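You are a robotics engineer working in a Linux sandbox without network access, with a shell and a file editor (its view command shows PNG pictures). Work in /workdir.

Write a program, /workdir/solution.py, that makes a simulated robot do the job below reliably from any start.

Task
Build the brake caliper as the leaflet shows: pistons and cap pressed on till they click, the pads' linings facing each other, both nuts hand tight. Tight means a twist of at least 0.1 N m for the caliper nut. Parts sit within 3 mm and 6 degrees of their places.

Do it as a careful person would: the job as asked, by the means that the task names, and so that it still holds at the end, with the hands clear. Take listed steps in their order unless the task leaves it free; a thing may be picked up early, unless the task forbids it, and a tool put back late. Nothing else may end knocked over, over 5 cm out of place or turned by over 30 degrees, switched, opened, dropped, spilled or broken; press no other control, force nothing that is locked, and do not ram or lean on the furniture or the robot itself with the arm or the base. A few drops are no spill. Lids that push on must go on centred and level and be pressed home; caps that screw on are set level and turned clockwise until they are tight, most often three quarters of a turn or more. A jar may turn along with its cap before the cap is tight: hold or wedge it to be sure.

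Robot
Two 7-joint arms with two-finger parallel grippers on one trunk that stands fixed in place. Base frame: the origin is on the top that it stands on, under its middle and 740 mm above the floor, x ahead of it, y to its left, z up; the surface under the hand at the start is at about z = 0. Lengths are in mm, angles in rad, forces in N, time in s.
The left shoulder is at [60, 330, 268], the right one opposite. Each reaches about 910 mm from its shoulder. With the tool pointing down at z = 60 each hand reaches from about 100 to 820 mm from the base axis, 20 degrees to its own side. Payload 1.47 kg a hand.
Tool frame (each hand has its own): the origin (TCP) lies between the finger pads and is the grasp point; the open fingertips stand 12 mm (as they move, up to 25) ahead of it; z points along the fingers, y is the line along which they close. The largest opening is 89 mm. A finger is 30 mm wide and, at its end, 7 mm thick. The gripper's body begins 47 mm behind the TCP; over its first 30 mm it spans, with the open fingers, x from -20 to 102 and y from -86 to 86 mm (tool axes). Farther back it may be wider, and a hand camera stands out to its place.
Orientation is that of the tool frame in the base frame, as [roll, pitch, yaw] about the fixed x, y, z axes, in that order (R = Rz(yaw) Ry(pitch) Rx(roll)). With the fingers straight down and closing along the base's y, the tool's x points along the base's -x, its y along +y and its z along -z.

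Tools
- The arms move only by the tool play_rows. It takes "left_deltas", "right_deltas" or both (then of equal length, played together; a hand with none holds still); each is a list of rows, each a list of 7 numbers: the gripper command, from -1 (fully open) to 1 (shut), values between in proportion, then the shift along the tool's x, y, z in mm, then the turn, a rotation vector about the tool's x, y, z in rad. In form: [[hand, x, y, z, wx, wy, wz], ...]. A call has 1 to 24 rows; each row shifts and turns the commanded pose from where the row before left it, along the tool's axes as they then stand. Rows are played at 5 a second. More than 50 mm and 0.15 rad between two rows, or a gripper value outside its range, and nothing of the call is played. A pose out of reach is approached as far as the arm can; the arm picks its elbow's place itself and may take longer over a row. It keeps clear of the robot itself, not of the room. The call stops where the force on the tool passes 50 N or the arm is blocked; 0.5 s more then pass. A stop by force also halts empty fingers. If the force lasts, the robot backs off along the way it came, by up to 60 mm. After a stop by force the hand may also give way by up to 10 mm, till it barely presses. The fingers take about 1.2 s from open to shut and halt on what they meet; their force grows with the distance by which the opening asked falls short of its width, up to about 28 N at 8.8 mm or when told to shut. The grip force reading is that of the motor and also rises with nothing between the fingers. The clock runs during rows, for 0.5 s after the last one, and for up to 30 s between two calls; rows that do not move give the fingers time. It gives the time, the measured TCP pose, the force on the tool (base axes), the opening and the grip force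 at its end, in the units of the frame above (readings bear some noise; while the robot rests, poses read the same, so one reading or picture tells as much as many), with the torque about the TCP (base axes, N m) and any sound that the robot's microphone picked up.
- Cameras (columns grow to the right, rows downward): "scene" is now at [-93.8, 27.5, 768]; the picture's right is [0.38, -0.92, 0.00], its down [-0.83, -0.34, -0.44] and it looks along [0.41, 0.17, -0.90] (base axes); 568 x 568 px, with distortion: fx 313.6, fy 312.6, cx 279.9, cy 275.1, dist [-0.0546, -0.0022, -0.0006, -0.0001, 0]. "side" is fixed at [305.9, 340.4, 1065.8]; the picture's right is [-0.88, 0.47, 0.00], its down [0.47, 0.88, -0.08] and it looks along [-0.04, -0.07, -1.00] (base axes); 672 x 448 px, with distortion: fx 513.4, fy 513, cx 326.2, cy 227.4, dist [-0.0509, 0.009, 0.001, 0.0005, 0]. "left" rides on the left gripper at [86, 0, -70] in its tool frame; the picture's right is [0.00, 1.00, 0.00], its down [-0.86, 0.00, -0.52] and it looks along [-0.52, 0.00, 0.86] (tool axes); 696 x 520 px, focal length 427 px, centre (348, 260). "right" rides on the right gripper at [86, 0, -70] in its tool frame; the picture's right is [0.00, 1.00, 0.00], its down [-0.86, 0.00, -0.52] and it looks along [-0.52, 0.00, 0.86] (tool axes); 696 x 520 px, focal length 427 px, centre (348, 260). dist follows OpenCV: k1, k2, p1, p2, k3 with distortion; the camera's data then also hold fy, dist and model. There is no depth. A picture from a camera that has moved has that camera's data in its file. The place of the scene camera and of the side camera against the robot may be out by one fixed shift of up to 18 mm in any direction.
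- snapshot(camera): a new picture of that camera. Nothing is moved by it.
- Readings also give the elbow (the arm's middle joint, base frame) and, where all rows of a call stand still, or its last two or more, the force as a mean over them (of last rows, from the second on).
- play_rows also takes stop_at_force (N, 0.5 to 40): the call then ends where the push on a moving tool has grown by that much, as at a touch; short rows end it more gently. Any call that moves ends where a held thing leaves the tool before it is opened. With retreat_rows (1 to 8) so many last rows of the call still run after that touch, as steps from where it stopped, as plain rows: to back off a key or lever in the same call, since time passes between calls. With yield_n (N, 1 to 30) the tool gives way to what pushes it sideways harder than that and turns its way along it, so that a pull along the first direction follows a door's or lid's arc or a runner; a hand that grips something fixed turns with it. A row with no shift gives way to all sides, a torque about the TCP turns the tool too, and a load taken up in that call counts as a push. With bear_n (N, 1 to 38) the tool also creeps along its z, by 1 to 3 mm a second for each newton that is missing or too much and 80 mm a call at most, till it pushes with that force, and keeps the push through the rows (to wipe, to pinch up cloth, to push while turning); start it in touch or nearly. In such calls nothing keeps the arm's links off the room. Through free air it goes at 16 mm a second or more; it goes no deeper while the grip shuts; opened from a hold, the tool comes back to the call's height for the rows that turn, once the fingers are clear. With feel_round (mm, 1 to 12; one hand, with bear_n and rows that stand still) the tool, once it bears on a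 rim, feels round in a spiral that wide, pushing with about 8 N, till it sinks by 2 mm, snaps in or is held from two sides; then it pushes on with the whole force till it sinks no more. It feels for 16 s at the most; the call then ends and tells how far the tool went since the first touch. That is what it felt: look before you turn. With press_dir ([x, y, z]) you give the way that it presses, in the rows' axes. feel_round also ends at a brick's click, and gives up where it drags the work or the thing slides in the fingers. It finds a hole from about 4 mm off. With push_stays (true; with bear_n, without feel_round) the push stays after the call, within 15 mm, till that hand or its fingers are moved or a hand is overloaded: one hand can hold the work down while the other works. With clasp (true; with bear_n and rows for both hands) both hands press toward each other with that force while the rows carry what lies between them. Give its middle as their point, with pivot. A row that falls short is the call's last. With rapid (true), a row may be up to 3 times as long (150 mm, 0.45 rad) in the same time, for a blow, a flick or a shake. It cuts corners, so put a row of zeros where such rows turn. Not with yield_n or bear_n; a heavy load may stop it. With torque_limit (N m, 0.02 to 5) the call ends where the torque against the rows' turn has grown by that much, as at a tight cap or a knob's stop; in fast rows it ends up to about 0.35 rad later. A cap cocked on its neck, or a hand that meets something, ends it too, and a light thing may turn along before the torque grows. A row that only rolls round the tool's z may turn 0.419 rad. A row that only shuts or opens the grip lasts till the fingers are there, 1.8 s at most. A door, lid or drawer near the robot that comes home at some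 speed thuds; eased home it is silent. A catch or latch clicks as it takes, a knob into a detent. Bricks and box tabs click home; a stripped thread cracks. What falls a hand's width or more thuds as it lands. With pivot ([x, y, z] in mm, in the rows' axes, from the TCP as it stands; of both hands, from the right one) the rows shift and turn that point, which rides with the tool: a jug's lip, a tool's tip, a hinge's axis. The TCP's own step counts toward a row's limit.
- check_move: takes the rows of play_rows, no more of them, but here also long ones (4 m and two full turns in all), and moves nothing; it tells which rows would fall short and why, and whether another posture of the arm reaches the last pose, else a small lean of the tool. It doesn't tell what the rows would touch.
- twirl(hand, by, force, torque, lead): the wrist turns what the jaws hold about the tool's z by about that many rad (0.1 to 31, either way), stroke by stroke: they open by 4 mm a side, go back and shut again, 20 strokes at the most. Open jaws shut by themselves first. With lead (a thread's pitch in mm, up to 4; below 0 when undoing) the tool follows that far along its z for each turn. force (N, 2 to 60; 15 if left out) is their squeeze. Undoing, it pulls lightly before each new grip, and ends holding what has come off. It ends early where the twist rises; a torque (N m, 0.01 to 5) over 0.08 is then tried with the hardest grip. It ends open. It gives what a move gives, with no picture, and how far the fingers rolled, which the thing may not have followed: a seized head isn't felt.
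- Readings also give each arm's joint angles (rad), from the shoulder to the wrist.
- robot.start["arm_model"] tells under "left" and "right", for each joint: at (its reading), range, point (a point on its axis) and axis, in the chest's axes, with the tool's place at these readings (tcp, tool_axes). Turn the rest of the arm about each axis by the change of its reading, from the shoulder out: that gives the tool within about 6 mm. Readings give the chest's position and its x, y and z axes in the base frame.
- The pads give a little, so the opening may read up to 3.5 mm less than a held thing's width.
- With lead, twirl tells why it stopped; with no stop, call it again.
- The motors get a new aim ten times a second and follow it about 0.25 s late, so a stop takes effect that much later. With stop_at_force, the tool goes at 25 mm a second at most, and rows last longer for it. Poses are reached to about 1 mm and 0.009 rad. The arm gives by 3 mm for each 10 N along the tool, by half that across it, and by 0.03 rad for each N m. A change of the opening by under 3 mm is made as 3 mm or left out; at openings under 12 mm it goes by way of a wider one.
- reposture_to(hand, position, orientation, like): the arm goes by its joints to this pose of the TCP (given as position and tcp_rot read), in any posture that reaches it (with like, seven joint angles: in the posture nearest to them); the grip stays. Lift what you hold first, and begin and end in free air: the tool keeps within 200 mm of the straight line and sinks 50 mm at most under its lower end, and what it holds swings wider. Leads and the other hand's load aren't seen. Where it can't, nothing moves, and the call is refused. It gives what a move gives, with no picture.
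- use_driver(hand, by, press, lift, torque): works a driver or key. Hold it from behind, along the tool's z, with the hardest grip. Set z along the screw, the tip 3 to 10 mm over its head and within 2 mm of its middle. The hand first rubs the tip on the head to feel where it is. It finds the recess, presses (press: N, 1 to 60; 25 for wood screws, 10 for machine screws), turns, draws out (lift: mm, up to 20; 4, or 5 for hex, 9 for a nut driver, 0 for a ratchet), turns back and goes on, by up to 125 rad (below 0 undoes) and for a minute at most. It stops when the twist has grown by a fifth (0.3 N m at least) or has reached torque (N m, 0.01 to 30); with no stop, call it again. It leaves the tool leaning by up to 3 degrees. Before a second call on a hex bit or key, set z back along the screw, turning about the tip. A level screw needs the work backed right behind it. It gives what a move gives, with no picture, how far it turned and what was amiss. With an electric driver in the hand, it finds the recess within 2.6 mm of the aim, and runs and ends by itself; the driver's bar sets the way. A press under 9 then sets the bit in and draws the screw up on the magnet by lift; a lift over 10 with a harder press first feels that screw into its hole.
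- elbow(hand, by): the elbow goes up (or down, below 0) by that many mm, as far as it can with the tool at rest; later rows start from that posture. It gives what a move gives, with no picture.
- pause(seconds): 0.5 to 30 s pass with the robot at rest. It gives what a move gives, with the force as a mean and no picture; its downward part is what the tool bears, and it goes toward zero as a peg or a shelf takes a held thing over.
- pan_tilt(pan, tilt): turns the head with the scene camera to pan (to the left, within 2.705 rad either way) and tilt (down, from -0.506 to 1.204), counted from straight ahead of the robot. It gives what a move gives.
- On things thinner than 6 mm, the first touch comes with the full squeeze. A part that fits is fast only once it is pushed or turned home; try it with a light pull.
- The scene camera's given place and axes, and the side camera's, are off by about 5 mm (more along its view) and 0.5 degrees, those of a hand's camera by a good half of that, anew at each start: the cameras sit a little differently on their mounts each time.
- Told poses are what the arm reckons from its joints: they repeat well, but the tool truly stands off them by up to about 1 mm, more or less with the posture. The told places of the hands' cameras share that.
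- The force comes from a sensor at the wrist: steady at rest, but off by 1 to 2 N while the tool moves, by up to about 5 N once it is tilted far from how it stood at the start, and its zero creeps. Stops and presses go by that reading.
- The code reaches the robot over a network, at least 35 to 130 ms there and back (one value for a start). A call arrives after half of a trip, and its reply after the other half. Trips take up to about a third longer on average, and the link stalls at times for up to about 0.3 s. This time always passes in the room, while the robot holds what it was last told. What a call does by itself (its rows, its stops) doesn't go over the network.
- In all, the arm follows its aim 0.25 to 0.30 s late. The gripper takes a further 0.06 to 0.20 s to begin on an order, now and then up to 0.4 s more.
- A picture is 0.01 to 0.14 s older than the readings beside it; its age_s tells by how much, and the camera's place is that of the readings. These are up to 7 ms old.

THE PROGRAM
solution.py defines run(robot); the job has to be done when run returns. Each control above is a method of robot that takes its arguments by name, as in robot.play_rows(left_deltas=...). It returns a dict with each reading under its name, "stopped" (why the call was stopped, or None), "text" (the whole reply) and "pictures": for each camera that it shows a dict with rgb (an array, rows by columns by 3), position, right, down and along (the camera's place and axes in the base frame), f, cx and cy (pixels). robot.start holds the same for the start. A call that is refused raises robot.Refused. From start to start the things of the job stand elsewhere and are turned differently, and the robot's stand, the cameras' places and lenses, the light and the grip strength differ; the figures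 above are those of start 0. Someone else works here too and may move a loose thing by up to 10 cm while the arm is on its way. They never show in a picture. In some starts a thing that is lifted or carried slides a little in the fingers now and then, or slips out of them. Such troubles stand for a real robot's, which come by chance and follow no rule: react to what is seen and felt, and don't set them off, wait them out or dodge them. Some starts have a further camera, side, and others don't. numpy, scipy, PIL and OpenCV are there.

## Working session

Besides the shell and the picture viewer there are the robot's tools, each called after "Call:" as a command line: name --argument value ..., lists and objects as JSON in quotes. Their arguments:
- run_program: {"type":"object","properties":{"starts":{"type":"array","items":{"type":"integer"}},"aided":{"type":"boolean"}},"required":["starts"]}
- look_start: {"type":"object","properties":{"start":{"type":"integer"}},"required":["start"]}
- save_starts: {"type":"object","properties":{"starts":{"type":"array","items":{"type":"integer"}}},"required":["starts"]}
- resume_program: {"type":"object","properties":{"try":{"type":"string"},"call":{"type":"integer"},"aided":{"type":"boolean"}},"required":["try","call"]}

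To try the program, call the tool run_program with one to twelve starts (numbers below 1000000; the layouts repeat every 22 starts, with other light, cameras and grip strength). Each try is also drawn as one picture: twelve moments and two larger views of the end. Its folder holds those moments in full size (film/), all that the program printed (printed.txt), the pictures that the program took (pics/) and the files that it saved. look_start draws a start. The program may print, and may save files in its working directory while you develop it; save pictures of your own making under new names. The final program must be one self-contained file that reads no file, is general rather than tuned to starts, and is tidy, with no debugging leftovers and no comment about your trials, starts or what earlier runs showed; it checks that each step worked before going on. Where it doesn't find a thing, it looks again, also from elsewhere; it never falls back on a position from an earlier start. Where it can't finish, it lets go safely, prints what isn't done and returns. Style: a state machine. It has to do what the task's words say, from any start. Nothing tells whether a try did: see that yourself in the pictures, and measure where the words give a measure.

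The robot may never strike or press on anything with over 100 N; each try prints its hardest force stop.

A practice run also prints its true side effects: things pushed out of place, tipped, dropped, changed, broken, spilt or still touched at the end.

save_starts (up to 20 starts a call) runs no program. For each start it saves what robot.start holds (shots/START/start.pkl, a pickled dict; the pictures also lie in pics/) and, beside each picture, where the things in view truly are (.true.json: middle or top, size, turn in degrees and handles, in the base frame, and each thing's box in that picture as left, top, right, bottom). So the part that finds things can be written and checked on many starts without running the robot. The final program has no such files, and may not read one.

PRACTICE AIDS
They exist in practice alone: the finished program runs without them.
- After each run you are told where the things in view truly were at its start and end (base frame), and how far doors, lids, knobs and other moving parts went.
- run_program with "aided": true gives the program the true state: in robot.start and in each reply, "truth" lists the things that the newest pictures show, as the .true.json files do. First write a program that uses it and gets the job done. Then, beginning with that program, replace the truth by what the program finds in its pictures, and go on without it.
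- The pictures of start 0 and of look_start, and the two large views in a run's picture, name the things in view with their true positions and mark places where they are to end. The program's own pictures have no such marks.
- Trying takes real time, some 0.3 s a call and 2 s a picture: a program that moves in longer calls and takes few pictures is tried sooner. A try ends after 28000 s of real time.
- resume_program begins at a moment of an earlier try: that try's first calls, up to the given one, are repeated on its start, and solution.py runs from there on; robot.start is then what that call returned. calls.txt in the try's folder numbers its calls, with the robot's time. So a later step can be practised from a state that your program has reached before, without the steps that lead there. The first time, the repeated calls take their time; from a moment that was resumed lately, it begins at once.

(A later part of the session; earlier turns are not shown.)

```bash
cd /workdir; cat dev/src/k_job.py
```

```text
# --------------------------------------------------------------------------- the job

@dataclass(eq=False)
class Step:
    """A part's seat in the body's frame; it engages `entry` mm above it, and is let go `let_go` mm above it."""

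    kind: Kind
    seat: np.ndarray
    entry: float
    let_go: float
    most_lean: float
    part: Thing = None
    lift: float = 0.0
    layovers: int = 0
    fast: bool = False
    done: bool = False


def leaflet_steps():
    return [*(Step(PISTON, shift(*bore, 38), 18, 11, 30) for bore in BORES),
            *(Step(PIN, shift(*hole, 38), 18, 0, 50) for hole in PIN_HOLES),
            Step(LOWER_PAD, shift(0, 2, 60), 23, 0, 20),
            Step(UPPER_PAD, shift(0, 2, 69), 9, 0, 20),
            Step(HALF, shift(z=TOWER_TOP), STUD_TOP - TOWER_TOP, 0, 20),
            *(Step(NUT, shift(*stud, TOWER_TOP + 22), 14, 8, 30) for stud in STUDS),
            Step(CAP, shift(z=TOWER_TOP + 28.5), 7.5, 3, 30)]


MOST_SETBACKS, MOST_LAYOVERS = 7, 6
THREAD_PITCH, HAND_TIGHT, MOST_ROLL, STROKES = 1.25, 0.2, 55, (2.4, 1.2, 0.5, 0)
PRESS_FORCES = (12, 22, 30, 38, 38, 38)


class Job:
    """The state machine: each state is a method that returns the next one."""

    def __init__(self, robot):
        self.rig = Rig(robot)
        self.room = self.rig.room
        self.mishaps = (Setback, robot.Refused)
        self.steps = leaflet_steps()
        self.scenery, self.duds = [], []
        self.body = self.part = self.plan = None
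        self.setbacks = 0

    def run(self):
        state = self.scan_room
        while state:
            try:
                state = state()
            except self.mishaps as mishap:
                state = self.retry(mishap, self.recover)

    def retry(self, reason, state=None):
        print("Setback:", reason)
        self.setbacks += 1
        return (state or self.choose) if self.setbacks <= MOST_SETBACKS + 2 else self.finish

    @property
    def step(self):
        return next((step for step in self.steps if not step.done), None)

    @property
    def fitted(self):
        return [step.part for step in self.steps if step.part]

    def all_but(self, part):
        return [thing for thing in self.room.things if thing is not part]

    # ---- looking

    def views_of(self, target, distance):
        arm, postures = viewpoint_pair(self.rig.arms, target, distance, self.setbacks)
        return [arm.look_from(posture) for posture in postures]

    def overviews(self):
        """Views of the whole table; after a setback they are taken from other places."""
        views = []
        for y in (-305, -80, 400, 160):
            arm = self.rig.arms[y < 0]
            for share in (1, 0.5, 0):
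                ahead, aside, swivel = share * np.sin(np.array([1.1, 2.0, -2.0]) * self.setbacks) * (70, 50, 0.25)
                eye = shift(215 + abs(ahead), y + aside, 335) @ turn(Z * swivel) @ turn(Y * (0.36 + abs(ahead) / 335))
                posture, _ = arm.posture_for([eye @ DOWN @ shift(*-NOMINAL_MOUNT[:3, 3])])
                if posture is not None:
                    views.append(arm.look_from(posture))
                    break
        return views

    def take_stock(self, views, kind, count):
        """Adds the likeliest things of a kind to the room; places where a close look found nothing count less."""
        def merit(thing):
            return thing.score - 0.15 * sum(dud.kind is kind and norm(dud.centre - thing.centre) < 8 for dud in self.duds)

        chosen = []

        def consider(found):
            chosen[:] = distinct(sorted([*chosen, *found], key=merit, reverse=True))[:count]

        if kind is PIN:
            consider(pin for board in self.room.all(PAD_BOARD) for pin in pins_in_sockets(views, board))
        for ways in (kind.upright, kind.fallen):
            if ways and count and (kind is NUT or sum(merit(thing) > SURE for thing in chosen) < count):
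                for view in views:
                    consider(recognised(view, kind, ways, self.room, self.room.things, places=count + 1 + 2 * self.setbacks))
        self.room.things += chosen
        return chosen

    def move_body(self, pose):
        self.body.pose = pose
        for step in self.steps:
            if step.part:
                step.part.pose = pose @ step.seat

    def refit_body(self, views, turns=(0,)):
        share = max(likeness(view, BODY_SHAPE, self.body.pose, self.fitted)[1] for view in views)
        if share < 0.25:
            return
        found = []
        for angle in turns:
            poses = [self.body.pose @ turn(Z * (angle + more)) for more in (0, 0.02, -0.02)]
            pose = search(views[0], BODY_SHAPE, poses, 6, self.fitted)[0][1]
            pose = fit(views, BODY_SHAPE, pose, [5, 5, 0.5, 0.003, 0.003, 0.05], others=self.fitted)
            found.append(rated(views, BODY, pose, self.fitted))
        best = max(found, key=lambda thing: thing.score)
        if best.score < DOUBTFUL * np.sqrt(share):
            raise Setback("the body is not where it was")
        self.move_body(best.pose)

    # ---- handling

    def release(self, arm, play):
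        arm.load = None
        arm.open_to(GRIPS[self.part.kind].width + play)
        arm.rise(HOVER)

    def put(self, place):
        arm, part = self.plan.arm, self.part
        arm.reach(descent(place @ inverse(self.plan.grasp)))
        arm.look()
        arm.glide(shift(z=22) @ place @ inverse(arm.grasp))
        arm.lower_load(place[2, 3], 1, arm.feel_round if part.kind is PIN else None)
        part.pose = place
        self.release(arm, self.plan.opening - GRIPS[part.kind].width - 2)

    def poise(self, height, gap, strokes=(0,)):
        """Brings an upright hand over the seat; gives the arm and the pose with its fingertips so high above it."""
        def spot():
            return apply(self.body.pose @ self.step.seat, height * Z)

        planned = spot()
        arm, way = upright_way(self.rig.arms, planned, gap + 1, strokes)
        arm.open_to(gap)
        arm.reach(way)
        self.refit_body([arm.look()])
        return arm, shift(*spot() - planned) @ way[1]

    # ---- states

    def scan_room(self):
        for arm in sorted(self.rig.arms, key=lambda arm: -arm.effort(arm.posture, arm.parked) * self.setbacks):
            arm.park()
        self.rig.call("pan_tilt", pan=0.15, tilt=1.1)
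        picture = self.rig.robot.snapshot(camera="scene")["pictures"]["scene"]
        view = View(picture, frame(np.transpose([picture[key] for key in ("right", "down", "along")]), picture["position"]))
        self.scenery = recognised(view, LEAFLET, LEAFLET.upright, self.room, [], BACK_OF_TABLE, 2)[:1] + cloth_in(view)
        return self.survey

    def survey(self):
        views = self.overviews()
        known, self.room.things = self.room.things, list(self.scenery)
        for leaflet in self.room.all(LEAFLET):
            leaflet.pose = leaflet_near(views, leaflet.pose)
        bodies = self.take_stock(views, CLOSED_BODY if any(part.kind is HALF for part in self.fitted) else BODY, 1)
        if not bodies or bodies[0].score < DOUBTFUL:
            self.room.things = known
            raise Setback("the body is not to be seen")
        self.body = self.body or bodies[0]
        twins = [bodies[0].pose @ turn(Z * angle) for angle in (0, PI)]
        self.move_body(max(twins, key=lambda pose: pose[:3, 0] @ self.body.pose[:3, 0]))
        self.room.things[-1:] = [self.body, *self.fitted]
        for board in self.take_stock(views, PAD_BOARD, 1):
            self.room.back, self.room.right = board.centre[0] + 405, min(board.centre[1] - 905, -480)
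        self.take_stock(views, PARTS_BOARD, 1)
        for kind in (*FLAT_PARTS, PISTON, PIN, CAP, NUT):
            wanted = sum(step.kind is kind for step in self.steps)
            self.take_stock(views, kind, wanted - sum(thing.kind is kind for thing in self.fitted))
        return self.inspect_body

    def inspect_body(self):
        self.refit_body(self.views_of(self.body.centre, 220), (0,) if self.fitted else (0, PI))
        return self.choose

    def choose(self):
        step = self.step
        if step is None:
            return self.finish
        if step.part is None:
            return self.inspect
        return self.check if step.fast else {PISTON: self.press, CAP: self.press, NUT: self.screw}.get(step.kind, self.check)

    def inspect(self):
        kind = self.step.kind
        loose = [thing for thing in self.room.all(kind) if thing not in self.fitted]
        if not loose:
            raise Setback(f"no {kind.name} is to be seen")
        self.part = part = max(loose, key=lambda thing: (thing.centre[2] > DECK - 10, 0.2 * thing.pose[2, 2] + thing.score))
        views, others = self.views_of(part.centre, 160 + part.shape.radius / 2), self.all_but(part)
        poses = [(view, search(view, part.shape, [part.pose], 5, others)[0][1]) for view in views]
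        for view in views:
            nearby = recognised(view, kind, kind.upright + kind.fallen, self.room, others, part.centre[:2] + [[-25], [25]], 2)
            poses += [(view, thing.pose) for thing in nearby[:3]]
        found = pinned_down(views, kind, poses, others)
        weakest = min(rated([view], kind, found.pose, others).score for view in views)
        if min(found.score, weakest + 0.1) < SURE - 0.015 * self.setbacks:
            self.duds.append(part)
            raise Setback(f"the {kind.name} is not where it was")
        part.pose, part.score = found.pose, found.score
        if part.pose[2, 2] > 0.997 and kind not in (PIN, HALF):
            level = nudged(part.pose, np.r_[0, 0, 0, rotvec(aligning(part.pose[:3, 2], Z))])
            part.pose = fit(views, part.shape, level, [2, 2, 2, 1e-4, 1e-4, 0.1], FINE, others)
        return self.pick

    def pick(self):
        part, grip, others = self.part, GRIPS[self.part.kind], self.all_but(self.part)
        self.plan = plan = direct_plan(self.rig, part, self.step, self.body) or layover_plan(self.rig, part)
        arm = plan.arm
        arm.open_to(plan.opening)
        arm.reach(descent(part.pose @ inverse(plan.grasp)))
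        view = arm.look()
        pose = search(view, part.shape, [part.pose], 3, others)[0][1]
        pose = fit([view], part.shape, pose, [2, 2, 0.05, 1e-4, 1e-4, 0.02], FINE, others)
        if rated([view], part.kind, pose, others).score < DOUBTFUL:
            raise Setback(f"the {part.kind.name} is not where it was")
        part.pose = pose
        tool = pose @ inverse(plan.grasp)
        arm.glide(shift(z=25) @ tool)
        deepest = shift(z=-1.5 * (abs(pose[2, 2]) < 0.6)) @ tool
        touched = arm.move(shift(z=4) @ tool, 2.5, stop_at_force=5) or arm.move(deepest, 1, stop_at_force=4)
        if arm.pose[2, 3] > tool[2, 3] + (1.5 if touched else 3):
            raise Setback(f"the fingers do not get down to the {part.kind.name}")
        arm.open_to(grip.squeezed_to)
        if abs(arm.gap - grip.width) > 5:
            self.duds.append(part)
            raise Setback(f"the fingers missed the {part.kind.name}")
        arm.load, arm.grasp = part, plan.grasp.copy()
        arm.grasp[[0, 2], 3] = (inverse(arm.pose) @ pose)[[0, 2], 3]
        arm.rise(HOVER)
        return self.insert if plan.layover is None else self.set_down

    def set_down(self):
        self.put(self.plan.layover)
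        self.step.layovers += 1
        return self.inspect if self.step.layovers <= MOST_LAYOVERS else self.finish

    def insert(self):
        arm, step, part = self.plan.arm, self.step, self.part
        _, seat, way = approach(arm, self.plan.grasp, part, step, self.body)
        if seat is None:
            raise Setback(f"the {part.kind.name} cannot be brought to its seat")
        arm.reach(way)
        # A piston would sink on till the fingertips strike the body, so it is not pushed; it drops the last bit.
        beyond, seek = (0, arm.tap_round) if part.kind is PISTON else (2.5, arm.feel_round)
        for _ in range(3):
            for lift in (12, 4):
                self.refit_body([arm.look()])
                arm.glide(shift(z=step.entry + lift) @ self.body.pose @ seat @ inverse(arm.grasp))
            left = arm.lower_load((self.body.pose @ seat)[2, 3] + step.let_go, beyond, seek)
            if left < SEATED:
                step.part, step.lift, part.pose = part, step.let_go, self.body.pose @ step.seat
                self.release(arm, 8)
                return self.choose
            arm.rise(step.entry + 20 - step.let_go - left)
        raise Setback(f"the {part.kind.name} does not go into its seat")

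    def press(self):
        step = self.step
        arm, home = self.poise(step.kind.shape.corners[:, 2].max(), 0)
        arm.glide(shift(z=step.entry + 4) @ home)
        free_force = arm.read("force")
        if not arm.move(shift(z=-4) @ home, 1.5, stop_at_force=4) or arm.pose[2, 3] > home[2, 3] + 7:
            self.release(arm, 0)
            return self.check
        for force in PRESS_FORCES:
            step.fast = "heard" in self.rig.reading or "heard" in arm.play(arm.still(6), bear_n=force)
            if step.fast:
                break
            give = (arm.read("force") - free_force) * [GIVE, GIVE, 0] @ arm.pose[:3, :3]
            arm.play([[arm.command, *give, 0, 0, 0]], bear_n=force)
        arm.aim = arm.pose
        arm.rise(HOVER)
        return self.check

    def screw(self):
        step, grip = self.step, GRIPS[NUT]
        arm, home = self.poise(grip.point[2] - grip.inset, grip.width + 12, STROKES)
        arm.glide(shift(z=25) @ home)
        if not arm.move(shift(z=min(step.lift, step.let_go)) @ home, 3, stop_at_force=4):
            rolled, stop = 0, None
            while rolled < MOST_ROLL and not stop:
                reply = arm.call("twirl", hand=arm.name, by=12, force=20, torque=HAND_TIGHT, lead=THREAD_PITCH)
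                rolled, stop = rolled + max(reply.get("fingers rolled", 0), 3), reply["stopped"]
            step.fast = "rose to the torque" in (stop or "")
        arm.aim = arm.pose
        self.release(arm, 12)
        return self.check

    def check(self):
        step, part = self.step, self.step.part
        views = self.views_of(part.centre, 170)
        self.refit_body(views)
        found = pinned_down(views, step.kind, [(view, shift(z=lift) @ part.pose) for view in views for lift in (0, 8)], self.all_but(part))
        *aside, step.lift = found.centre - part.centre
        tilt = angle_between(found.pose[:3, 2], Z)
        if found.score < DOUBTFUL:
            step.part, step.fast = None, False
            raise Setback(f"the {part.kind.name} is not in its seat")
        if norm(np.array(aside)) > 3.5 or tilt > 0.14 or step.lift > step.let_go + 3:
            step.part, step.fast, part.pose = None, False, found.pose
            return self.retry(f"the {part.kind.name} sits wrongly")
        if part.kind in (PISTON, NUT, CAP) and (step.lift > 2.5 or not step.fast):
            step.fast = False
            return self.retry(f"the {part.kind.name} is not fast")
        step.done, self.setbacks = True, 0
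        for arm in self.rig.arms:
            arm.refused.clear()
        return self.choose

    def recover(self):
        for arm in self.rig.arms:
            arm.withdraw()
            if arm.load:
                self.put(arm.load.pose)
        return self.scan_room if self.setbacks <= MOST_SETBACKS else self.finish

    def finish(self):
        for arm in self.rig.arms:
            try:
                if arm.load:
                    arm.aim = arm.pose
                    arm.lower_load(0, 0)
                    arm.load = None
                arm.withdraw()
                arm.park()
            except self.mishaps as mishap:
                print("Setback:", mishap)
        undone = [step.kind.name for step in self.steps if not step.done]
        print("Not done: " + ", ".join(undone) if undone else "The caliper is built.")


def run(robot):
    Job(robot).run()
```

```bash
cd /workdir; cat dev/lg.sh dev/tr.sh; cat dev/dbg.py; ls runs/030_start304; W=200 dev/lg.sh 030 304 0 420 | head -120
```

```text
#!/bin/bash
# lg.sh RUN START from to : log between robot times
awk -v a=$3 -v b=$4 '{for(i=1;i<=NF;i++) if($i ~ /^[0-9]+$/){t=$i;break}; if(t>=a && t<=b) print}' /workdir/runs/$1_start$2/${5:-log}.txt | tr -s ' ' | sed 's/\[ /[/g' | cut -c1-${W:-170}
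#!/bin/bash
awk -v a=$3 -v b=$4 '$1>=a && $1<=b' /workdir/runs/$1_start$2/trace.txt | tr -s ' ' | sed "s/, /,/g; s/play_rows/P/; s/reposture_to/R/; s/'stop_at_force'/saf/; s/ {} / /" | cut -c1-${W:-170}


# ---- development hooks
import pickle, time
_LOG = open('log.txt', 'w'); _RIG = []; _SHOTS = []
def log(*a):
    with np.printoptions(precision=2, suppress=True, linewidth=220):
        print(f"{_RIG[-1].reading['time_s']:.0f}" if _RIG else '', *[round(float(v), 2) if isinstance(v, (float, np.floating)) else v for v in a], file=_LOG, flush=True)
def P(pose): return np.r_[pose[:3, 3], np.degrees(rotvec(pose))]
def DP(a, b): return difference(a, b) * [1, 1, 1, 57.3, 57.3, 57.3]
_init = Rig.__init__
def _rig_init(self, robot):
    _init(self, robot); _RIG.append(self)
Rig.__init__ = _rig_init
_CALLS = open('trace.txt', 'w'); _call = Rig.call
def _rig_call(self, control, **k):
    r = _call(self, control, **k)
    h = k.get('hand') or ('left' if 'left_deltas' in k else 'right')
    o = {a: b for a, b in k.items() if 'deltas' not in a and a not in ('like', 'orientation', 'hand', 'position')}
    print(r['time_s'], control, h, o, r[h + '_position'], 'F', r[h + '_force'], 'M', r[h + '_moment'], 'gap', r[h + '_finger_gap'], r[h + '_grip_force'], (r['stopped'] or '').split(';')[0].replace('the force on the tool changed by as much as was asked', 'TOUCH'), r[h + '_joint angles'] if 'block' in (r['stopped'] or '') else '',
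          {a: b for a, b in r.items() if not a.startswith(('left', 'right', 'chest', 'head', 'stop')) and a not in ('text', 'pictures', 'truth', 'time_s', 'stopped')} or '', file=_CALLS, flush=True)
    return r
Rig.call = _rig_call
_look = Arm.look
def _arm_look(self):
    v = _look(self); v.number = len(_SHOTS); _SHOTS.append(1)
    with open('views.pkl', 'ab') as f:
        pickle.dump(dict(png=cv2.imencode('.png', v.rgb)[1], f=v.focal[0], cx=v.middle[0] + .5, cy=v.middle[1] + .5, pose=v.pose, tool=self.pose, gap=self.gap, arm=self.name, t=self.rig.reading['time_s'],
                         things=[(getattr(getattr(t, 'kind', None), 'name', '?'), t.pose, t is self.load) for t in self.room.things], grasp=self.grasp), f)
    print(f'v{v.number}', end=' ', file=_LOG)
    return v
Arm.look = _arm_look
import traceback
_TN = {'piston': 'brake piston', 'pin': 'pad pin', 'pad with its lining up': 'brake pad', 'pad with its lining down': 'brake pad', 'outer half': 'outer caliper half', 'nut': 'caliper nut', 'cap': 'bleed nipple cap'}
def truth(job):
    T = job.rig.reading.get('truth') or []
    b = [t for t in T if t['name'] == 'caliper body']
    if not b or not job.part: return
    B = shift(*b[0]['centre'][:2]) @ turn(Z * np.radians(b[0]['yaw']))
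    log('   TRUE body', b[0]['centre'][:2], b[0]['yaw'], *[(apply(inverse(B), t['centre']).round(1).tolist(), t['tilt']) for t in T if t['name'] == _TN[job.part.kind.name] and norm(apply(inverse(B), t['centre'])[:2]) < 75])
def _wrap(cls, name, after, before=lambda *a: None):
    f = getattr(cls, name) if cls else globals()[name]
    def g(*a, **k):
        pre = before(*a); t = time.process_time()
        try: r = f(*a, **k)
        except Exception as e:
            log('!!', name, repr(e)); raise
        after(r, pre, time.process_time() - t, *a); return r
    g.__name__ = name
    if cls: setattr(cls, name, g)
    else: globals()[name] = g
def _state(r, p, t, j, n):
    x = ()
    if n == 'inspect': x = (j.part.centre, 'tilt', np.degrees(np.arccos(min(1, j.part.pose[2, 2]))), 'score', j.part.score)
    if n == 'pick': x = (j.plan.arm.name, P(j.plan.grasp)[:3], 'lean', np.degrees(lean_of(j.plan.arm.pose)), 'gap', j.plan.arm.gap, j.plan.arm.read('grip_force'), 'q6', j.plan.arm.posture[5], '' if j.plan.layover is None else ('LAYOVER', j.plan.layover[:3, 3], np.degrees(np.arccos(min(1, j.plan.layover[2, 2]))).round()))
    if n == 'survey': x = [f"{t.kind.name[-6:]}{t.centre.round().astype(int).tolist()}{t.score:.2f}" for t in j.room.things]
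    if n in ('press', 'screw'): x = (j.step.fast,)
    if n == 'insert': x = ('q6', j.plan.arm.posture[5])
    log('==', n, p, f'cpu{t:.0f}', *x)
    if n == 'check': truth(j)
if 'Job' in globals():
    for _n in ('survey', 'inspect', 'pick', 'set_down', 'insert', 'press', 'screw', 'check', 'recover', 'finish'):
        _wrap(Job, _n, lambda r, p, t, j, n=_n: _state(r, p, t, j, n), lambda j: j.step.kind.name[-9:] if j.step else '')
    _wrap(Job, 'refit_body', lambda r, p, t, j, v, *a: log('   body', DP(j.body.pose, p), 'z', j.body.pose[2, 3], rated(v, BODY, j.body.pose, j.fitted).score, rated(v, BODY, j.body.pose @ turn(PI * Z), j.fitted).score if a else ''), lambda j, *a: j.body.pose.copy())
    _wrap(Job, 'release', lambda *a: None, lambda j, arm, play: arm.load and log('   release', DP(arm.pose @ arm.grasp, j.part.pose), 'F', arm.read('force')))
    _wrap(None, 'grasp_seen', lambda r, p, t, v, s, g: log('   grasp', DP(r, g), likeness(v, s, r)[0], 'SLID' if norm(DP(r, g) * [1, 1, 1, .3, .3, .3]) > 1 else ''))
    _wrap(None, 'pinned_down', lambda r, p, t, v, k, poses, *a: log('   pinned', k.name[-9:], r.centre - apply(poses[0][1], k.shape.centre), 'tilt', np.degrees(angle_between(r.pose[:3, 2], poses[0][1][:3, 2])), r.score))
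calls.txt
film
film.png
log.txt
pics
printed.txt
solution.py
trace.txt
views.pkl
v0 v1 v2 v3 58 == survey piston cpu90 eaflet[489, 126, 133]0.66 cloth[509, -273, 55]0.00 r body[222, 13, 60]0.90 board[224, 236, 11]0.74 board[219, -210, 9]0.72 ing up[270, 291, 22]0.79 g down[270, 18
v4 v5 96 body [-0.15 1.31 -1.02 0.08 0.09 0.04] z -1.04 0.79 0.63
v6 v7 108 pinned piston [0.66 -0.33 1.84] tilt 3.96 0.79
108 == inspect piston cpu3 [174.59 310.14 21.84] tilt 0.0 score 0.79
v8 158 == pick piston cpu30 left [17.5 0. 36.71] lean 20.11 gap 31.7 27.6 q6 1.87 
168 grasp [-3. 0.02 5.02 -0.01 -0.59 0.08] 0.77 SLID
v9 168 body [0.07 -1.42 0.21 -0.04 -0.02 -0.15] z -0.82 0.59 
172 grasp [0.04 0.02 -0.05 -0.07 0.15 0.13] 0.7 
v10 172 body [0.1 0.55 -0. 0.04 -0.11 0.19] z -0.82 0.55 
259 release [4.35 -1.84 12.73 -0.09 0.2 -30.28] F [0.2 0.2 0.3]
262 == insert piston cpu2 q6 1.36
v11 267 body [-0.86 -0.31 -0.03 -0.16 0.3 -0.02] z -0.85 0.69 
274 == press piston cpu1 False
v12 v13 284 body [0.34 0.54 -0.25 0.11 -0.13 -0.1 ] z -1.1 0.76 
284 pinned piston [-2.66 -1.15 14.56] tilt 3.17 0.47
284 == check piston cpu3
284 TRUE body [222.0, 13.0] -170.0 ([17.4, -5.1, 61.0], 17)
v14 v15 294 pinned piston [1.3 3.11 -4.28] tilt 5.38 0.71
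294 == inspect piston cpu2 [204.93 15.75 58.23] tilt 7.15 score 0.71
v16 311 == pick piston cpu2 left [-0.18 -0.22 36.64] lean 6.97 gap 32.3 28.5 q6 1.3 
315 grasp [0.01 0.02 1.03 -0.09 7.65 0.01] 0.77 SLID
v17 315 body [0.2 -0.02 -0.02 0.07 -0.02 0.06] z -1.12 0.68 
318 grasp [0.01 -0.04 0.73 -0.49 0.04 0.3 ] 0.62 
v18 318 body [-0. -0.18 0.21 0. -0.13 -0.05] z -0.91 0.57 
349 release [3.34 -0.71 12.64 -0.01 0.36 -30.39] F [1.2 -0.5 0. ]
352 == insert piston cpu2 q6 1.19
v19 358 body [-0.69 0.02 0.13 -0.18 0.31 0.02] z -0.78 0.69 
364 == press piston cpu1 False
v20 v21 374 body [0.88 0.19 -0.33 0.17 -0.26 -0.06] z -1.11 0.77 
374 pinned piston [-1.29 -0.55 10.43] tilt 0.85 0.34
374 !! check Setback('the piston is not in its seat')
374 == recover piston cpu0
```

```bash
cd /workdir; cat dev/src/j_plan.py dev/src/f_camera.py
```

```text
# --------------------------------------------------------------------------- choosing views, grasps and places

@dataclass
class Grip:
    """Where the jaws take a part, and how far behind their tips that point lies.

    `faces` are the turns about its z at which it offers that width, `twins` those that leave it looking the same.
    Where room is short the jaws may take it `spare` mm higher up.
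    """

    point: tuple
    width: float
    inset: float
    faces: range
    twins: range
    spare: float = 0.0
    squeezed_to: float = 0.0


ANY_TURN, HALF_TURN, NO_TURN = range(0, 360, 15), range(0, 360, 180), range(1)
GRIPS = {PISTON: Grip((0, 0, 16), 32, 6, ANY_TURN, ANY_TURN, spare=3),
         PIN: Grip((0, 0, 38), 6.8, 8, ANY_TURN, ANY_TURN),
         LOWER_PAD: Grip((0, -7.4, 2), 37, 2, HALF_TURN, NO_TURN),
         UPPER_PAD: Grip((0, -7.4, 7), 37, 5.5, HALF_TURN, NO_TURN),
         HALF: Grip((0, 0, 12), 56, 8, HALF_TURN, HALF_TURN, spare=7),
         NUT: Grip((0, 0, 7), 13, 4.8, range(0, 360, 60), ANY_TURN),
         CAP: Grip((0, 0, 8), 12.2, 5, ANY_TURN, ANY_TURN, squeezed_to=9.0)}
LEANS = np.radians((0, 10, -10, 20, -20, 30, -30, 45, -45))
HOVER = 50.0


@dataclass
class Plan:
    """How a part is taken: `grasp` is its pose in the tool frame, `layover` a stop on the table if it needs one."""

    arm: Arm
    posture: np.ndarray
    grasp: np.ndarray
    opening: float
    layover: np.ndarray = None


def cost_of(option):
    return option[0]


def lean_of(tool):
    return angle_between(tool[:3, 2], -Z)


def descent(tool, height=HOVER):
    return [shift(z=height) @ tool, tool]


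def viewpoint(target, bearing, distance, lean):
    """The tool pose at which the hand camera looks at the target from that distance."""
    return shift(*target) @ turn(Z * bearing) @ turn(Y * lean) @ DOWN @ shift(*-apply(NOMINAL_MOUNT, distance * Z))


def viewpoint_pair(arms, target, distance, variant=0):
    """An arm and two of its postures that show the target from different sides."""
    best = np.inf, None, None
    for farther, arm, lean in itertools.product((0, 50, 110), arms, (0.0, 0.3, 0.75)):
        if best[0] < 2.5 + farther / 25 + 3 * lean:
            continue
        for bearing in np.arange(8) * PI / 4 + 0.3 * variant:
            first, second = (viewpoint(target, bearing + side * 0.6, distance + farther, lean) for side in SIDES)
            posture, cost = arm.posture_for([first])
            if cost < best[0]:
                following, more = arm.posture_for([second], start=posture)
                cost += more + farther / 25 + 3 * lean + 2 * np.cos(bearing - 2.4 * variant) * (variant > 0)
                best = min(best, (cost, arm, [posture, following]), key=cost_of)
    if best[1] is None:
        raise Setback("no way to look at it")
    return best[1:]


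def holds(part):
    """Tool poses at which the jaws would hold the part as it lies, each with a penalty for a makeshift hold."""
    grip, axis = GRIPS[part.kind], part.pose[:3, 2]
    across, stances = unit(np.cross(axis, Z)), []
    if abs(axis[2]) > 0.6:
        stances += [(-axis * np.sign(axis[2]), part.pose[:3, :3] @ turn(Z * angle)[:3, 1], raised)
                    for angle in np.radians(grip.faces) for raised in {0, grip.spare}]
    if abs(axis[2]) < 0.95 and part.kind not in FLAT_PARTS:
        stances += [(-Z, across * side, 0) for side in SIDES]
    if abs(axis[2]) < 0.3 and part.kind in (NUT, CAP):
        stances += [(-Z, np.cross(across, Z) * side, raised) for side in SIDES for raised in (0, 7)]
    sideways = 0 if part.kind in FLAT_PARTS else 11
    skews, offsets = ((0, 20, -20), (11, 7.5, -7.5, -11)) if part.kind is NUT else ((0,), (sideways, -sideways))
    for (down, closing, raised), lean, skew in itertools.product(stances, LEANS, skews):
        jaws = frame(np.c_[np.cross(closing, down), closing, down], apply(part.pose, grip.point) - raised * down)
        jaws = jaws @ turn(Z * np.radians(skew)) @ turn(Y * lean)
        low_corner = np.clip(-40 * jaws[2, 0], -sideways, sideways)
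        for offset in {low_corner, *offsets}:
            penalty = raised + 15 * (offset != low_corner) + 2 * abs(skew)
            yield penalty, jaws @ shift(-offset, 0, grip.inset - finger_length(grip.width))


def pinches_flange(part, grasp):
    x, y, z = np.abs(apply(grasp, part.shape.points)).T
    return part.kind is NUT and ((x < 14.6) & (y > 7.7) & (z < finger_length(GRIPS[NUT].width) - 1.3)).any()


def pickups(rig, part, options):
    """Those of the holds that an arm can take the part with: (cost, plan) pairs, the cheapest first."""
    grip, found = GRIPS[part.kind], []
    for penalty, hold in options:
        for shallower, play in itertools.product((0, 0.3, 0.7, 1, 1.2) if part.kind is NUT else (0, 0.3, 0.7), (16, 8)):
            tool, opening = shift(z=shallower * grip.inset) @ hold, grip.width + play
            if rig.room.admits(tool, (grip.width, opening), [part]):
                break
        else:
            continue
        may_wedge_out = abs(part.pose[2, 2]) < 0.6 and abs(part.pose[:3, 2] @ tool[:3, 1]) < 0.5
        for arm in rig.arms:
            posture, cost = arm.posture_for(descent(tool), opening + 1)
            if posture is not None:
                cost += 16 / play + (60 if may_wedge_out else 6) * shallower + penalty / 10
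                found.append((cost, Plan(arm, posture, inverse(tool) @ part.pose, opening)))
    return sorted(found, key=cost_of)


def approach(arm, grasp, part, step, body, start=None):
    """How the arm best brings a part so held to its seat: the cost, the seat's twin, and the tool's way."""
    grip, best = GRIPS[part.kind], (np.inf, None, None)
    for angle in np.radians(grip.twins):
        seat = step.seat @ turn(Z * angle)
        tool = body.pose @ shift(z=step.let_go) @ seat @ inverse(grasp)
        way = descent(tool, step.entry - step.let_go + HOVER)
        if arm.room.admits(tool, (grip.width, grip.width + 10), [part]):
            outlook = abs(tool[:3, 0] @ body.pose[:3, 0]) * (part.kind is PIN)
            best = min(best, (arm.posture_for(way, grip.width + 10, start)[1] + outlook, seat, way), key=cost_of)
    return best


def direct_plan(rig, part, step, body):
    """A grasp with which one arm can take the part and also seat it; the more upright the hand, the better."""
    options, best = [], (np.inf, None)
    for penalty, tool in holds(part):
        lean = 5 * round(np.degrees(lean_of(step.seat @ inverse(part.pose) @ tool)) / 5)
        if lean <= step.most_lean and not pinches_flange(part, inverse(tool) @ part.pose):
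            options.append((penalty + lean, tool))
    for penalty, alike in itertools.groupby(sorted(options, key=cost_of), key=cost_of):
        if best[0] > 6 + penalty / 10:
            for cost, plan in pickups(rig, part, alike)[:8]:
                cost += approach(plan.arm, plan.grasp, part, step, body, plan.posture)[0]
                best = min(best, (cost, plan), key=cost_of)
    return best[1]


def upright_way(arms, point, gap, strokes):
    """An arm and its way down that puts the fingertips on the point, with room to roll by the first stroke that fits."""
    for stroke in strokes:
        options = []
        for arm, bearing in itertools.product(arms, np.arange(12) * PI / 6):
            tool = shift(*point) @ turn(Z * bearing) @ DOWN @ shift(z=-finger_length(gap))
            rolls = [tool @ turn(Z * stroke * share) for share in (0.25, 0.5, -0.25, -0.5) if stroke]
            options.append((arm.posture_for(descent(tool) + rolls, gap)[1], arm, descent(tool) + rolls))
        cost, arm, way = min(options, key=cost_of)
        if cost < np.inf:
            return arm, way
    raise Setback("neither hand can stand upright there")


def free_spots(room, part):
    """Level, empty places where the part could be set down, the handiest first."""
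    spots = []
    for place in itertools.product(range(180, 381, 20), range(-460, 500, 20)):
        ring = np.vstack([circle(part.shape.radius * size + more, place, 16) for size, more in ((0.4, 0), (1, 0), (1, 8), (1, 16))])
        floors = {room.floor(NUT, point) for point in ring[-16::2]}
        if len(floors) == 1 and room.clearance(np.c_[ring, np.tile((min(floors) + 5, 0), (len(ring), 1))], [part]) > 4.5:
            spots.append(np.array([*place, min(floors)]))
    spots.sort(key=lambda spot: norm(spot[:2] - (290, part.centre[1] / 3)))
    kept = []
    for spot in spots:
        if all(norm(spot - other) > 45 for other in [*kept, part.centre]):
            kept.append(spot)
    return kept[:12]


def place_for(arm, grasp, part, lying, spots, start=None):
    """A pose at one of the spots, tilted like `lying`, in which the arm can leave a part so held."""
    gaps = GRIPS[part.kind].width + np.array([0, 14])
    for spot in spots:
        places = [shift(*spot) @ turn(Z * bearing) @ resting(part.shape, frame(lying[:3, :3])) for bearing in np.arange(12) * PI / 6]
        tools = [place @ inverse(grasp) for place in places]
        costs = [arm.posture_for(descent(tool), gaps[1], start)[1] if arm.room.admits(tool, gaps, [part]) else np.inf for tool in tools]
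        if min(costs) < np.inf:
            return places[np.argmin(costs)]
    return None


def layover_plan(rig, part):
    """A grasp and a place on the table where the part can be left more upright, or at least within better reach."""
    grip, spots, options = GRIPS[part.kind], free_spots(rig.room, part), []
    gaps, tilt = (grip.width, grip.width + 14), angle_between(part.pose[:3, 2], Z)
    for cost, plan in pickups(rig, part, holds(part)):
        options.append((cost + 40, plan, part.pose))
        for pitch in [aligning(plan.grasp[:3, 2], -Z), *(turn(Y * angle) for angle in np.radians(range(-75, 76, 5)))]:
            lying = resting(part.shape, frame((DOWN @ pitch @ plan.grasp)[:3, :3]))
            left_over = angle_between(lying[:3, 2], Z)
            tool = shift(-300) @ lying @ inverse(plan.grasp)
            if left_over < max(tilt - 0.8, 0.01) and not pinches_flange(part, plan.grasp) and rig.room.admits(tool, gaps, [part]):
                options.append((cost + 15 * left_over + 2 * lean_of(tool), plan, lying))
    for _, plan, lying in sorted(options, key=cost_of)[:60]:
        place = place_for(plan.arm, plan.grasp, part, lying, spots, plan.posture)
        if place is not None:
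            return replace(plan, layover=place)
    raise Setback(f"no way to take the {part.kind.name}")


# --------------------------------------------------------------------------- the hand cameras

NOMINAL_MOUNT = shift(86, 0, -70) @ turn(-0.5433 * Y) @ turn(PI / 2 * Z)
FINGERTIP_POSE = frame(np.array([Z, X, Y]).T)


def fingertip_shape():
    """The tips of the open fingers, with only those edges that the camera sees against the background."""
    layers = []
    for side in SIDES:
        layers += [Layer(rectangle(-26, 10.97, -14.6, 14.6, 2.94), *sorted((44.4 * side, 46.4 * side)), edges="tb"),
                   Layer(rectangle(-27, 12.27, -16, 16, 4.2), *sorted((46.4 * side, 51.2 * side)))]
    shape = Shape(layers, 1.0)
    mirrored_eye = 2 * shape.points - apply(inverse(FINGERTIP_POSE), NOMINAL_MOUNT[:3, 3])
    near_tip = shape.points[:, 0] > np.where(np.abs(shape.points[:, 2]) > 48, 0, -22)
    shape.keep(near_tip & ~shape.hides(shape.points, mirrored_eye))
    return shape


def camera_mount(picture):
    """Where a hand camera truly sits in the tool frame, told by where it sees the open fingers."""
    view, tips = View(picture, NOMINAL_MOUNT), fingertip_shape()
    axes = NOMINAL_MOUNT[:3, :3]
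    slides = {depth: slide(view, tips, shift(*axes[:, 2] * depth) @ FINGERTIP_POSE, 30, outline_only=True)
              for depth in range(-7, 8)}
    depth = max(slides, key=lambda key: slides[key][0])
    pose = shift(*axes @ [*slides[depth][1] / view.scale_at(5 * Z), depth]) @ FINGERTIP_POSE
    pose = fit([view], tips, pose, [4, 4, 4, 0.01, 0.01, 0.01], outline_only=True)
    return FINGERTIP_POSE @ inverse(pose) @ NOMINAL_MOUNT


def finger_corners(gap):
    """Corners, in the tool frame, of convex pieces that cover the fingers."""
    half, tip = gap / 2, finger_length(gap)
    blade = [(15.2, -0.5, 0.8), (16.6, 1.5, -0.5), (16.6, 7.5, -0.5), (15.2, -0.5, 42), (16.6, 8, 42), (9, 20, 22)]
    links = [(9, 20, 22), (12, -1, 40), (14, 42, 48), (20, -half, 85), (20, 50, 85)]
    return [np.array([(x * edge, side * (half + out), tip - back) for x, out, back in piece for edge in SIDES])
            for piece in (blade, links) for side in SIDES]


def grasp_seen(view, shape, grasp):
    """The pose of a held part in the tool frame; it may have slid or swivelled between the jaws."""
    def merit(pose):
        return likeness(view, shape, pose)[0] - norm(difference(pose, grasp) * [0.04, 0, 0.008, 0, 0.4, 0])

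    starts = [nudged(grasp, np.array([x, 0, z, 0, pitch, 0]))
              for x, z, pitch in itertools.product((0, -3, 3), np.arange(-9, 14, 1.5), (0, -0.12, 0.12))]
    starts = [grasp, *sorted(starts, key=merit)[-8:]]
    return max((fit([view], shape, pose, [0.15, 0.15, 1.5, 0.01, 0.04, 0.02]) for pose in starts), key=merit)
```

```bash
cd /workdir; W=150 dev/tr.sh 030 304 150 275 | head -90
```

```text
150.3 P left [172.8,309.6,77.0] F [0.7,0.0,-0.7] M [0.0,0.14,0.01] gap 48.4 0.1 
152.8 P left {saf: 5} [172.6,309.8,55.6] F [0.4,0.0,-0.4] M [0.01,0.07,0.0] gap 48.4 0.0 
154.2 P left {saf: 4} [172.9,309.9,51.8] F [0.5,-0.1,-0.2] M [0.01,0.08,0.0] gap 48.4 0.1 
155.6 P left [172.8,309.9,51.8] F [0.5,-0.1,-0.1] M [0.02,0.09,0.0] gap 31.7 28.2 
158.0 P left [173.2,310.9,101.6] F [0.5,-0.1,-1.1] M [0.02,0.08,0.0] gap 31.7 27.6 
160.7 R left [244.7,283.8,125.3] F [0.7,-0.3,-0.9] M [0.05,0.11,0.0] gap 31.7 28.0 
161.8 R left [300.7,217.5,167.9] F [0.0,-0.4,-0.8] M [0.06,0.01,-0.01] gap 31.7 28.1 
163.1 R left [320.1,122.2,230.6] F [-0.1,-0.6,-0.3] M [0.09,0.04,0.01] gap 31.7 27.7 
165.1 R left [289.0,16.6,308.5] F [-0.3,-0.4,-0.3] M [0.07,0.05,0.02] gap 31.7 27.6 
166.7 R left [206.5,16.6,144.9] F [0.1,0.0,-0.1] M [0.01,0.07,-0.02] gap 31.7 28.2 
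167.8 pause right {'seconds': 0.5} [358.7,-315.1,359.9] F [0.0,0.5,0.2] M [-0.06,0.01,0.0] gap 88.9 0.1 
170.4 P left [202.4,15.5,111.9] F [-0.1,-0.2,-0.6] M [0.03,0.01,-0.01] gap 31.7 28.1 
171.5 pause right {'seconds': 0.5} [358.7,-315.2,359.9] F [-0.1,0.4,0.2] M [-0.06,-0.02,0.0] gap 88.9 0.1 
172.8 P left [202.4,16.4,103.7] F [0.0,-0.3,-0.3] M [0.04,0.05,-0.01] gap 31.7 28.0 
175.2 P left {saf: 4} [202.3,16.1,98.0] F [0.0,-0.5,-0.6] M [0.07,0.03,0.0] gap 31.2 28.5 stopped in row 9 (left hand): TOUCH 
176.0 P left [202.3,16.5,99.9] F [-0.1,-0.3,-0.4] M [0.04,0.03,-0.01] gap 31.2 28.1 
176.8 P left [202.4,16.4,99.9] F [-0.1,-0.4,-0.5] M [0.06,0.02,0.0] gap 31.2 27.8 
178.6 P left {saf: 4} [202.9,16.1,97.7] F [0.4,-0.2,0.6] M [0.08,0.02,-0.01] gap 31.2 27.9 stopped in row 5 (left hand): TOUCH 
179.4 P left [202.7,16.5,100.7] F [0.1,-0.2,-0.3] M [0.03,0.06,-0.01] gap 31.2 27.9 
180.2 P left [202.9,16.4,100.7] F [0.0,-0.3,-0.3] M [0.05,0.05,-0.01] gap 31.2 28.0 
181.9 P left {saf: 4} [203.3,16.1,97.5] F [0.5,-0.2,0.7] M [0.08,0.01,-0.01] gap 31.2 27.8 stopped in row 5 (left hand): TOUCH 
182.7 P left [202.9,16.2,100.4] F [0.1,-0.2,-0.5] M [0.03,0.05,-0.01] gap 31.2 27.8 
183.5 P left [202.8,17.2,100.2] F [0.1,-0.5,-0.6] M [0.07,0.04,0.0] gap 31.2 28.1 
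185.2 P left {saf: 4} [202.9,16.5,97.9] F [0.5,-1.3,1.0] M [0.06,0.06,0.0] gap 31.2 27.8 stopped in row 5 (left hand): TOUCH 
186.0 P left [202.7,17.6,99.3] F [0.3,-0.6,-0.4] M [0.08,0.08,0.0] gap 31.2 27.6 
186.8 P left [201.4,17.8,99.5] F [0.2,-0.3,-0.4] M [0.05,0.06,-0.01] gap 31.2 27.6 
188.4 P left {saf: 4} [201.6,17.5,98.5] F [0.2,-0.4,0.3] M [0.02,0.03,-0.01] gap 31.2 28.0 stopped in row 5 (left hand): TOUCH 
189.2 P left [201.7,17.8,100.1] F [0.3,-0.4,-0.8] M [0.05,0.06,0.0] gap 31.2 28.2 
190.0 P left [200.8,16.5,99.6] F [0.0,-0.5,-0.6] M [0.07,0.03,0.01] gap 31.2 27.5 
191.7 P left {saf: 4} [200.9,16.1,98.0] F [-0.2,-0.5,0.7] M [0.04,0.03,0.0] gap 31.2 27.9 stopped in row 5 (left hand): TOUCH 
192.5 P left [201.0,16.3,99.8] F [0.1,-0.5,-0.5] M [0.07,0.05,0.0] gap 31.2 27.6 
193.3 P left [202.4,15.4,99.6] F [0.1,-0.2,-0.6] M [0.03,0.05,-0.01] gap 31.2 27.6 
194.7 P left {saf: 4} [202.4,15.2,97.9] F [0.5,-0.1,0.6] M [0.03,0.07,0.0] gap 31.2 27.7 stopped in row 4 (left hand): TOUCH 
195.5 P left [202.1,15.2,99.7] F [0.2,0.4,-0.5] M [-0.05,0.08,-0.04] gap 31.2 28.1 
196.3 P left [202.0,15.3,100.0] F [0.3,-0.2,-0.7] M [0.03,0.07,-0.01] gap 31.2 28.3 
198.0 P left {saf: 4} [202.2,15.2,97.8] F [0.5,-0.2,0.6] M [0.07,0.07,0.0] gap 31.2 28.2 stopped in row 5 (left hand): TOUCH 
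198.8 P left [202.3,15.5,99.3] F [0.2,-0.2,-0.5] M [0.03,0.08,-0.01] gap 31.2 27.9 
199.6 P left [204.4,15.5,100.0] F [0.1,-0.3,-0.7] M [0.04,0.04,0.0] gap 31.2 27.7 
201.2 P left {saf: 4} [205.1,15.4,96.3] F [0.9,-2.4,2.3] M [-0.07,0.01,0.01] gap 31.2 27.9 
202.1 P left [205.0,16.0,100.0] F [0.0,-0.7,-0.5] M [0.08,0.03,0.02] gap 31.2 27.9 
202.8 P left [204.3,17.5,99.8] F [0.1,-0.4,-0.5] M [0.05,0.06,0.0] gap 31.2 27.8 
204.6 P left {saf: 4} [204.5,17.1,98.0] F [0.5,-1.3,1.8] M [0.06,0.08,0.0] gap 31.2 27.3 stopped in row 5 (left hand): TOUCH 
205.4 P left [204.6,17.1,99.5] F [0.1,-0.3,-0.4] M [0.04,0.05,-0.01] gap 31.2 27.6 
206.2 P left [203.4,18.0,98.9] F [0.1,-0.4,-0.8] M [0.05,0.04,0.0] gap 31.2 27.6 
207.8 P left {saf: 4} [203.1,17.9,98.5] F [-0.2,-0.4,0.7] M [0.05,0.05,0.0] gap 31.2 27.9 stopped in row 5 (left hand): TOUCH 
208.6 P left [203.1,18.1,99.7] F [0.2,-0.2,-0.5] M [0.03,0.06,-0.01] gap 31.2 27.9 
209.4 P left [201.2,18.6,99.6] F [0.1,-0.5,-0.4] M [0.07,0.05,0.0] gap 31.2 27.4 
211.0 P left {saf: 4} [201.4,18.3,98.4] F [0.1,-0.5,0.7] M [0.05,0.04,0.0] gap 31.2 27.9 stopped in row 5 (left hand): TOUCH 
211.8 P left [201.3,19.2,100.1] F [0.1,-0.2,-0.7] M [0.03,0.05,-0.01] gap 31.2 28.1 
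212.6 P left [200.2,18.1,100.0] F [0.3,-0.3,-0.5] M [0.05,0.08,-0.01] gap 31.2 27.7 
214.3 P left {saf: 4} [200.5,17.4,98.3] F [0.7,-0.6,0.6] M [0.03,0.1,-0.02] gap 31.2 27.6 stopped in row 5 (left hand): TOUCH 
215.1 P left [200.6,17.8,99.9] F [0.4,-0.4,-0.7] M [0.05,0.08,-0.01] gap 31.2 28.2 
215.9 P left [199.9,16.4,99.4] F [0.5,-0.1,-0.4] M [0.01,0.12,-0.02] gap 31.2 27.4 
217.4 P left {saf: 4} [200.2,16.5,97.8] F [0.5,-0.3,0.7] M [0.04,0.11,-0.01] gap 31.2 28.2 stopped in row 5 (left hand): TOUCH 
218.2 P left [200.2,16.5,99.7] F [0.2,-0.3,-0.3] M [0.05,0.08,-0.01] gap 31.2 27.8 
219.0 P left [200.4,14.3,99.9] F [0.4,-0.5,-0.3] M [0.06,0.1,0.0] gap 31.2 27.6 
220.7 P left {saf: 4} [200.1,15.4,98.1] F [0.4,-0.2,0.6] M [0.06,0.06,0.0] gap 31.2 27.7 stopped in row 5 (left hand): TOUCH 
221.5 P left [200.2,15.3,99.7] F [0.1,-0.2,-0.8] M [0.03,0.05,-0.01] gap 31.2 27.7 
222.3 P left [201.8,13.1,99.6] F [-0.2,0.0,-0.8] M [-0.01,0.01,-0.01] gap 31.2 27.8 
223.8 P left {saf: 4} [201.4,13.3,98.3] F [-0.2,0.4,0.6] M [-0.01,0.02,-0.02] gap 31.2 27.8 stopped in row 5 (left hand): TOUCH 
224.6 P left [201.6,13.5,100.4] F [0.1,0.0,-0.6] M [-0.01,0.05,-0.03] gap 31.2 27.5 
225.4 P left [204.0,13.4,100.1] F [0.0,0.0,-0.6] M [-0.01,0.03,-0.02] gap 31.2 27.9 
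227.1 P left {saf: 4} [204.0,14.4,97.4] F [0.3,0.1,0.5] M [0.06,0.12,-0.01] gap 31.2 28.1 stopped in row 5 (left hand): TOUCH 
227.9 P left [203.9,14.3,100.1] F [0.2,-0.3,-0.7] M [0.04,0.06,-0.01] gap 31.2 27.6 
228.7 P left [203.8,14.2,100.1] F [0.3,-0.4,-0.3] M [0.05,0.09,-0.01] gap 31.2 27.8 
230.4 P left {saf: 4} [203.8,14.3,97.4] F [0.2,0.4,0.0] M [0.05,0.06,-0.01] gap 31.2 28.0 stopped in row 5 (left hand): TOUCH 
231.5 P left {saf: 4} [203.8,14.4,97.3] F [0.2,0.3,0.2] M [0.02,0.06,-0.02] gap 31.2 27.9 stopped in row 3 (left hand): TOUCH 
232.3 P left [204.0,14.3,99.0] F [0.0,-0.2,-0.6] M [0.02,0.04,-0.01] gap 31.2 28.4 
233.2 P left [204.0,14.2,99.0] F [0.0,-0.1,-0.5] M [0.02,0.03,-0.01] gap 31.2 27.2 
234.8 P left {saf: 4} [203.6,14.5,97.2] F [0.5,0.4,0.5] M [0.02,0.07,-0.02] gap 31.2 27.9 stopped in row 5 (left hand): TOUCH 
235.6 P left [203.7,14.6,99.1] F [0.4,0.0,-0.2] M [0.0,0.11,-0.03] gap 31.2 27.6 
236.4 P left [204.8,14.5,100.0] F [0.3,-0.1,-0.2] M [0.01,0.1,-0.03] gap 31.2 27.9 
238.1 P left {saf: 4} [204.9,14.4,96.9] F [-0.2,0.6,0.5] M [0.01,0.04,-0.02] gap 31.2 27.8 stopped in row 5 (left hand): TOUCH 
238.9 P left [204.7,14.4,99.9] F [0.1,-0.2,-0.5] M [0.02,0.05,-0.02] gap 31.2 28.1 
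239.7 P left [204.8,15.4,99.5] F [0.0,-0.2,-0.5] M [0.02,0.04,-0.01] gap 31.2 28.2 
241.3 P left {saf: 4} [205.4,15.1,95.8] F [0.8,0.4,2.1] M [0.03,0.1,-0.03] gap 31.2 28.2 
242.2 P left [205.2,15.2,99.4] F [0.2,-0.1,-0.6] M [0.0,0.06,-0.02] gap 31.2 27.5 
243.0 P left [204.2,15.0,99.3] F [0.1,-0.2,-0.7] M [0.02,0.04,-0.01] gap 31.2 27.8 
244.7 P left {saf: 4} [203.4,14.6,97.2] F [0.0,0.4,0.6] M [-0.02,0.03,-0.02] gap 31.2 27.5 stopped in row 5 (left hand): TOUCH 
245.5 P left [203.3,15.0,98.9] F [0.0,-0.2,-0.5] M [0.03,0.04,-0.01] gap 31.2 27.7 
246.3 P left [203.3,14.8,99.0] F [-0.1,-0.3,-0.6] M [0.04,0.02,0.0] gap 31.2 28.0 
247.8 P left {saf: 4} [202.4,14.8,97.5] F [0.2,0.3,0.5] M [0.03,0.08,-0.02] gap 31.2 28.0 stopped in row 5 (left hand): TOUCH 
248.6 P left [202.4,14.8,99.1] F [0.3,-0.3,-0.4] M [0.04,0.09,-0.01] gap 31.2 27.7 
249.4 P left [203.8,13.7,99.1] F [0.2,-0.1,-0.5] M [0.01,0.06,-0.02] gap 31.2 27.3 
250.9 P left {saf: 4} [203.6,14.0,97.7] F [0.0,0.3,0.3] M [0.05,0.04,-0.01] gap 31.2 28.3 stopped in row 5 (left hand): TOUCH 
251.7 P left [204.0,12.8,99.4] F [-0.3,-0.1,-0.7] M [0.0,-0.02,-0.01] gap 31.2 27.8 
252.5 P left [203.9,12.9,99.4] F [-0.2,-0.2,-0.7] M [0.02,0.0,-0.01] gap 31.2 27.6 
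253.9 P left {saf: 4} [204.4,12.8,98.2] F [-0.1,0.4,0.6] M [-0.02,0.05,-0.03] gap 31.2 28.3 stopped in row 4 (left hand): TOUCH 
254.7 P left [204.6,12.9,98.8] F [0.0,0.0,-0.5] M [-0.01,0.05,-0.02] gap 31.2 27.6 
255.5 P left [206.2,14.3,99.5] F [-0.4,-0.1,-0.7] M [0.01,-0.02,0.0] gap 31.2 28.3 
```

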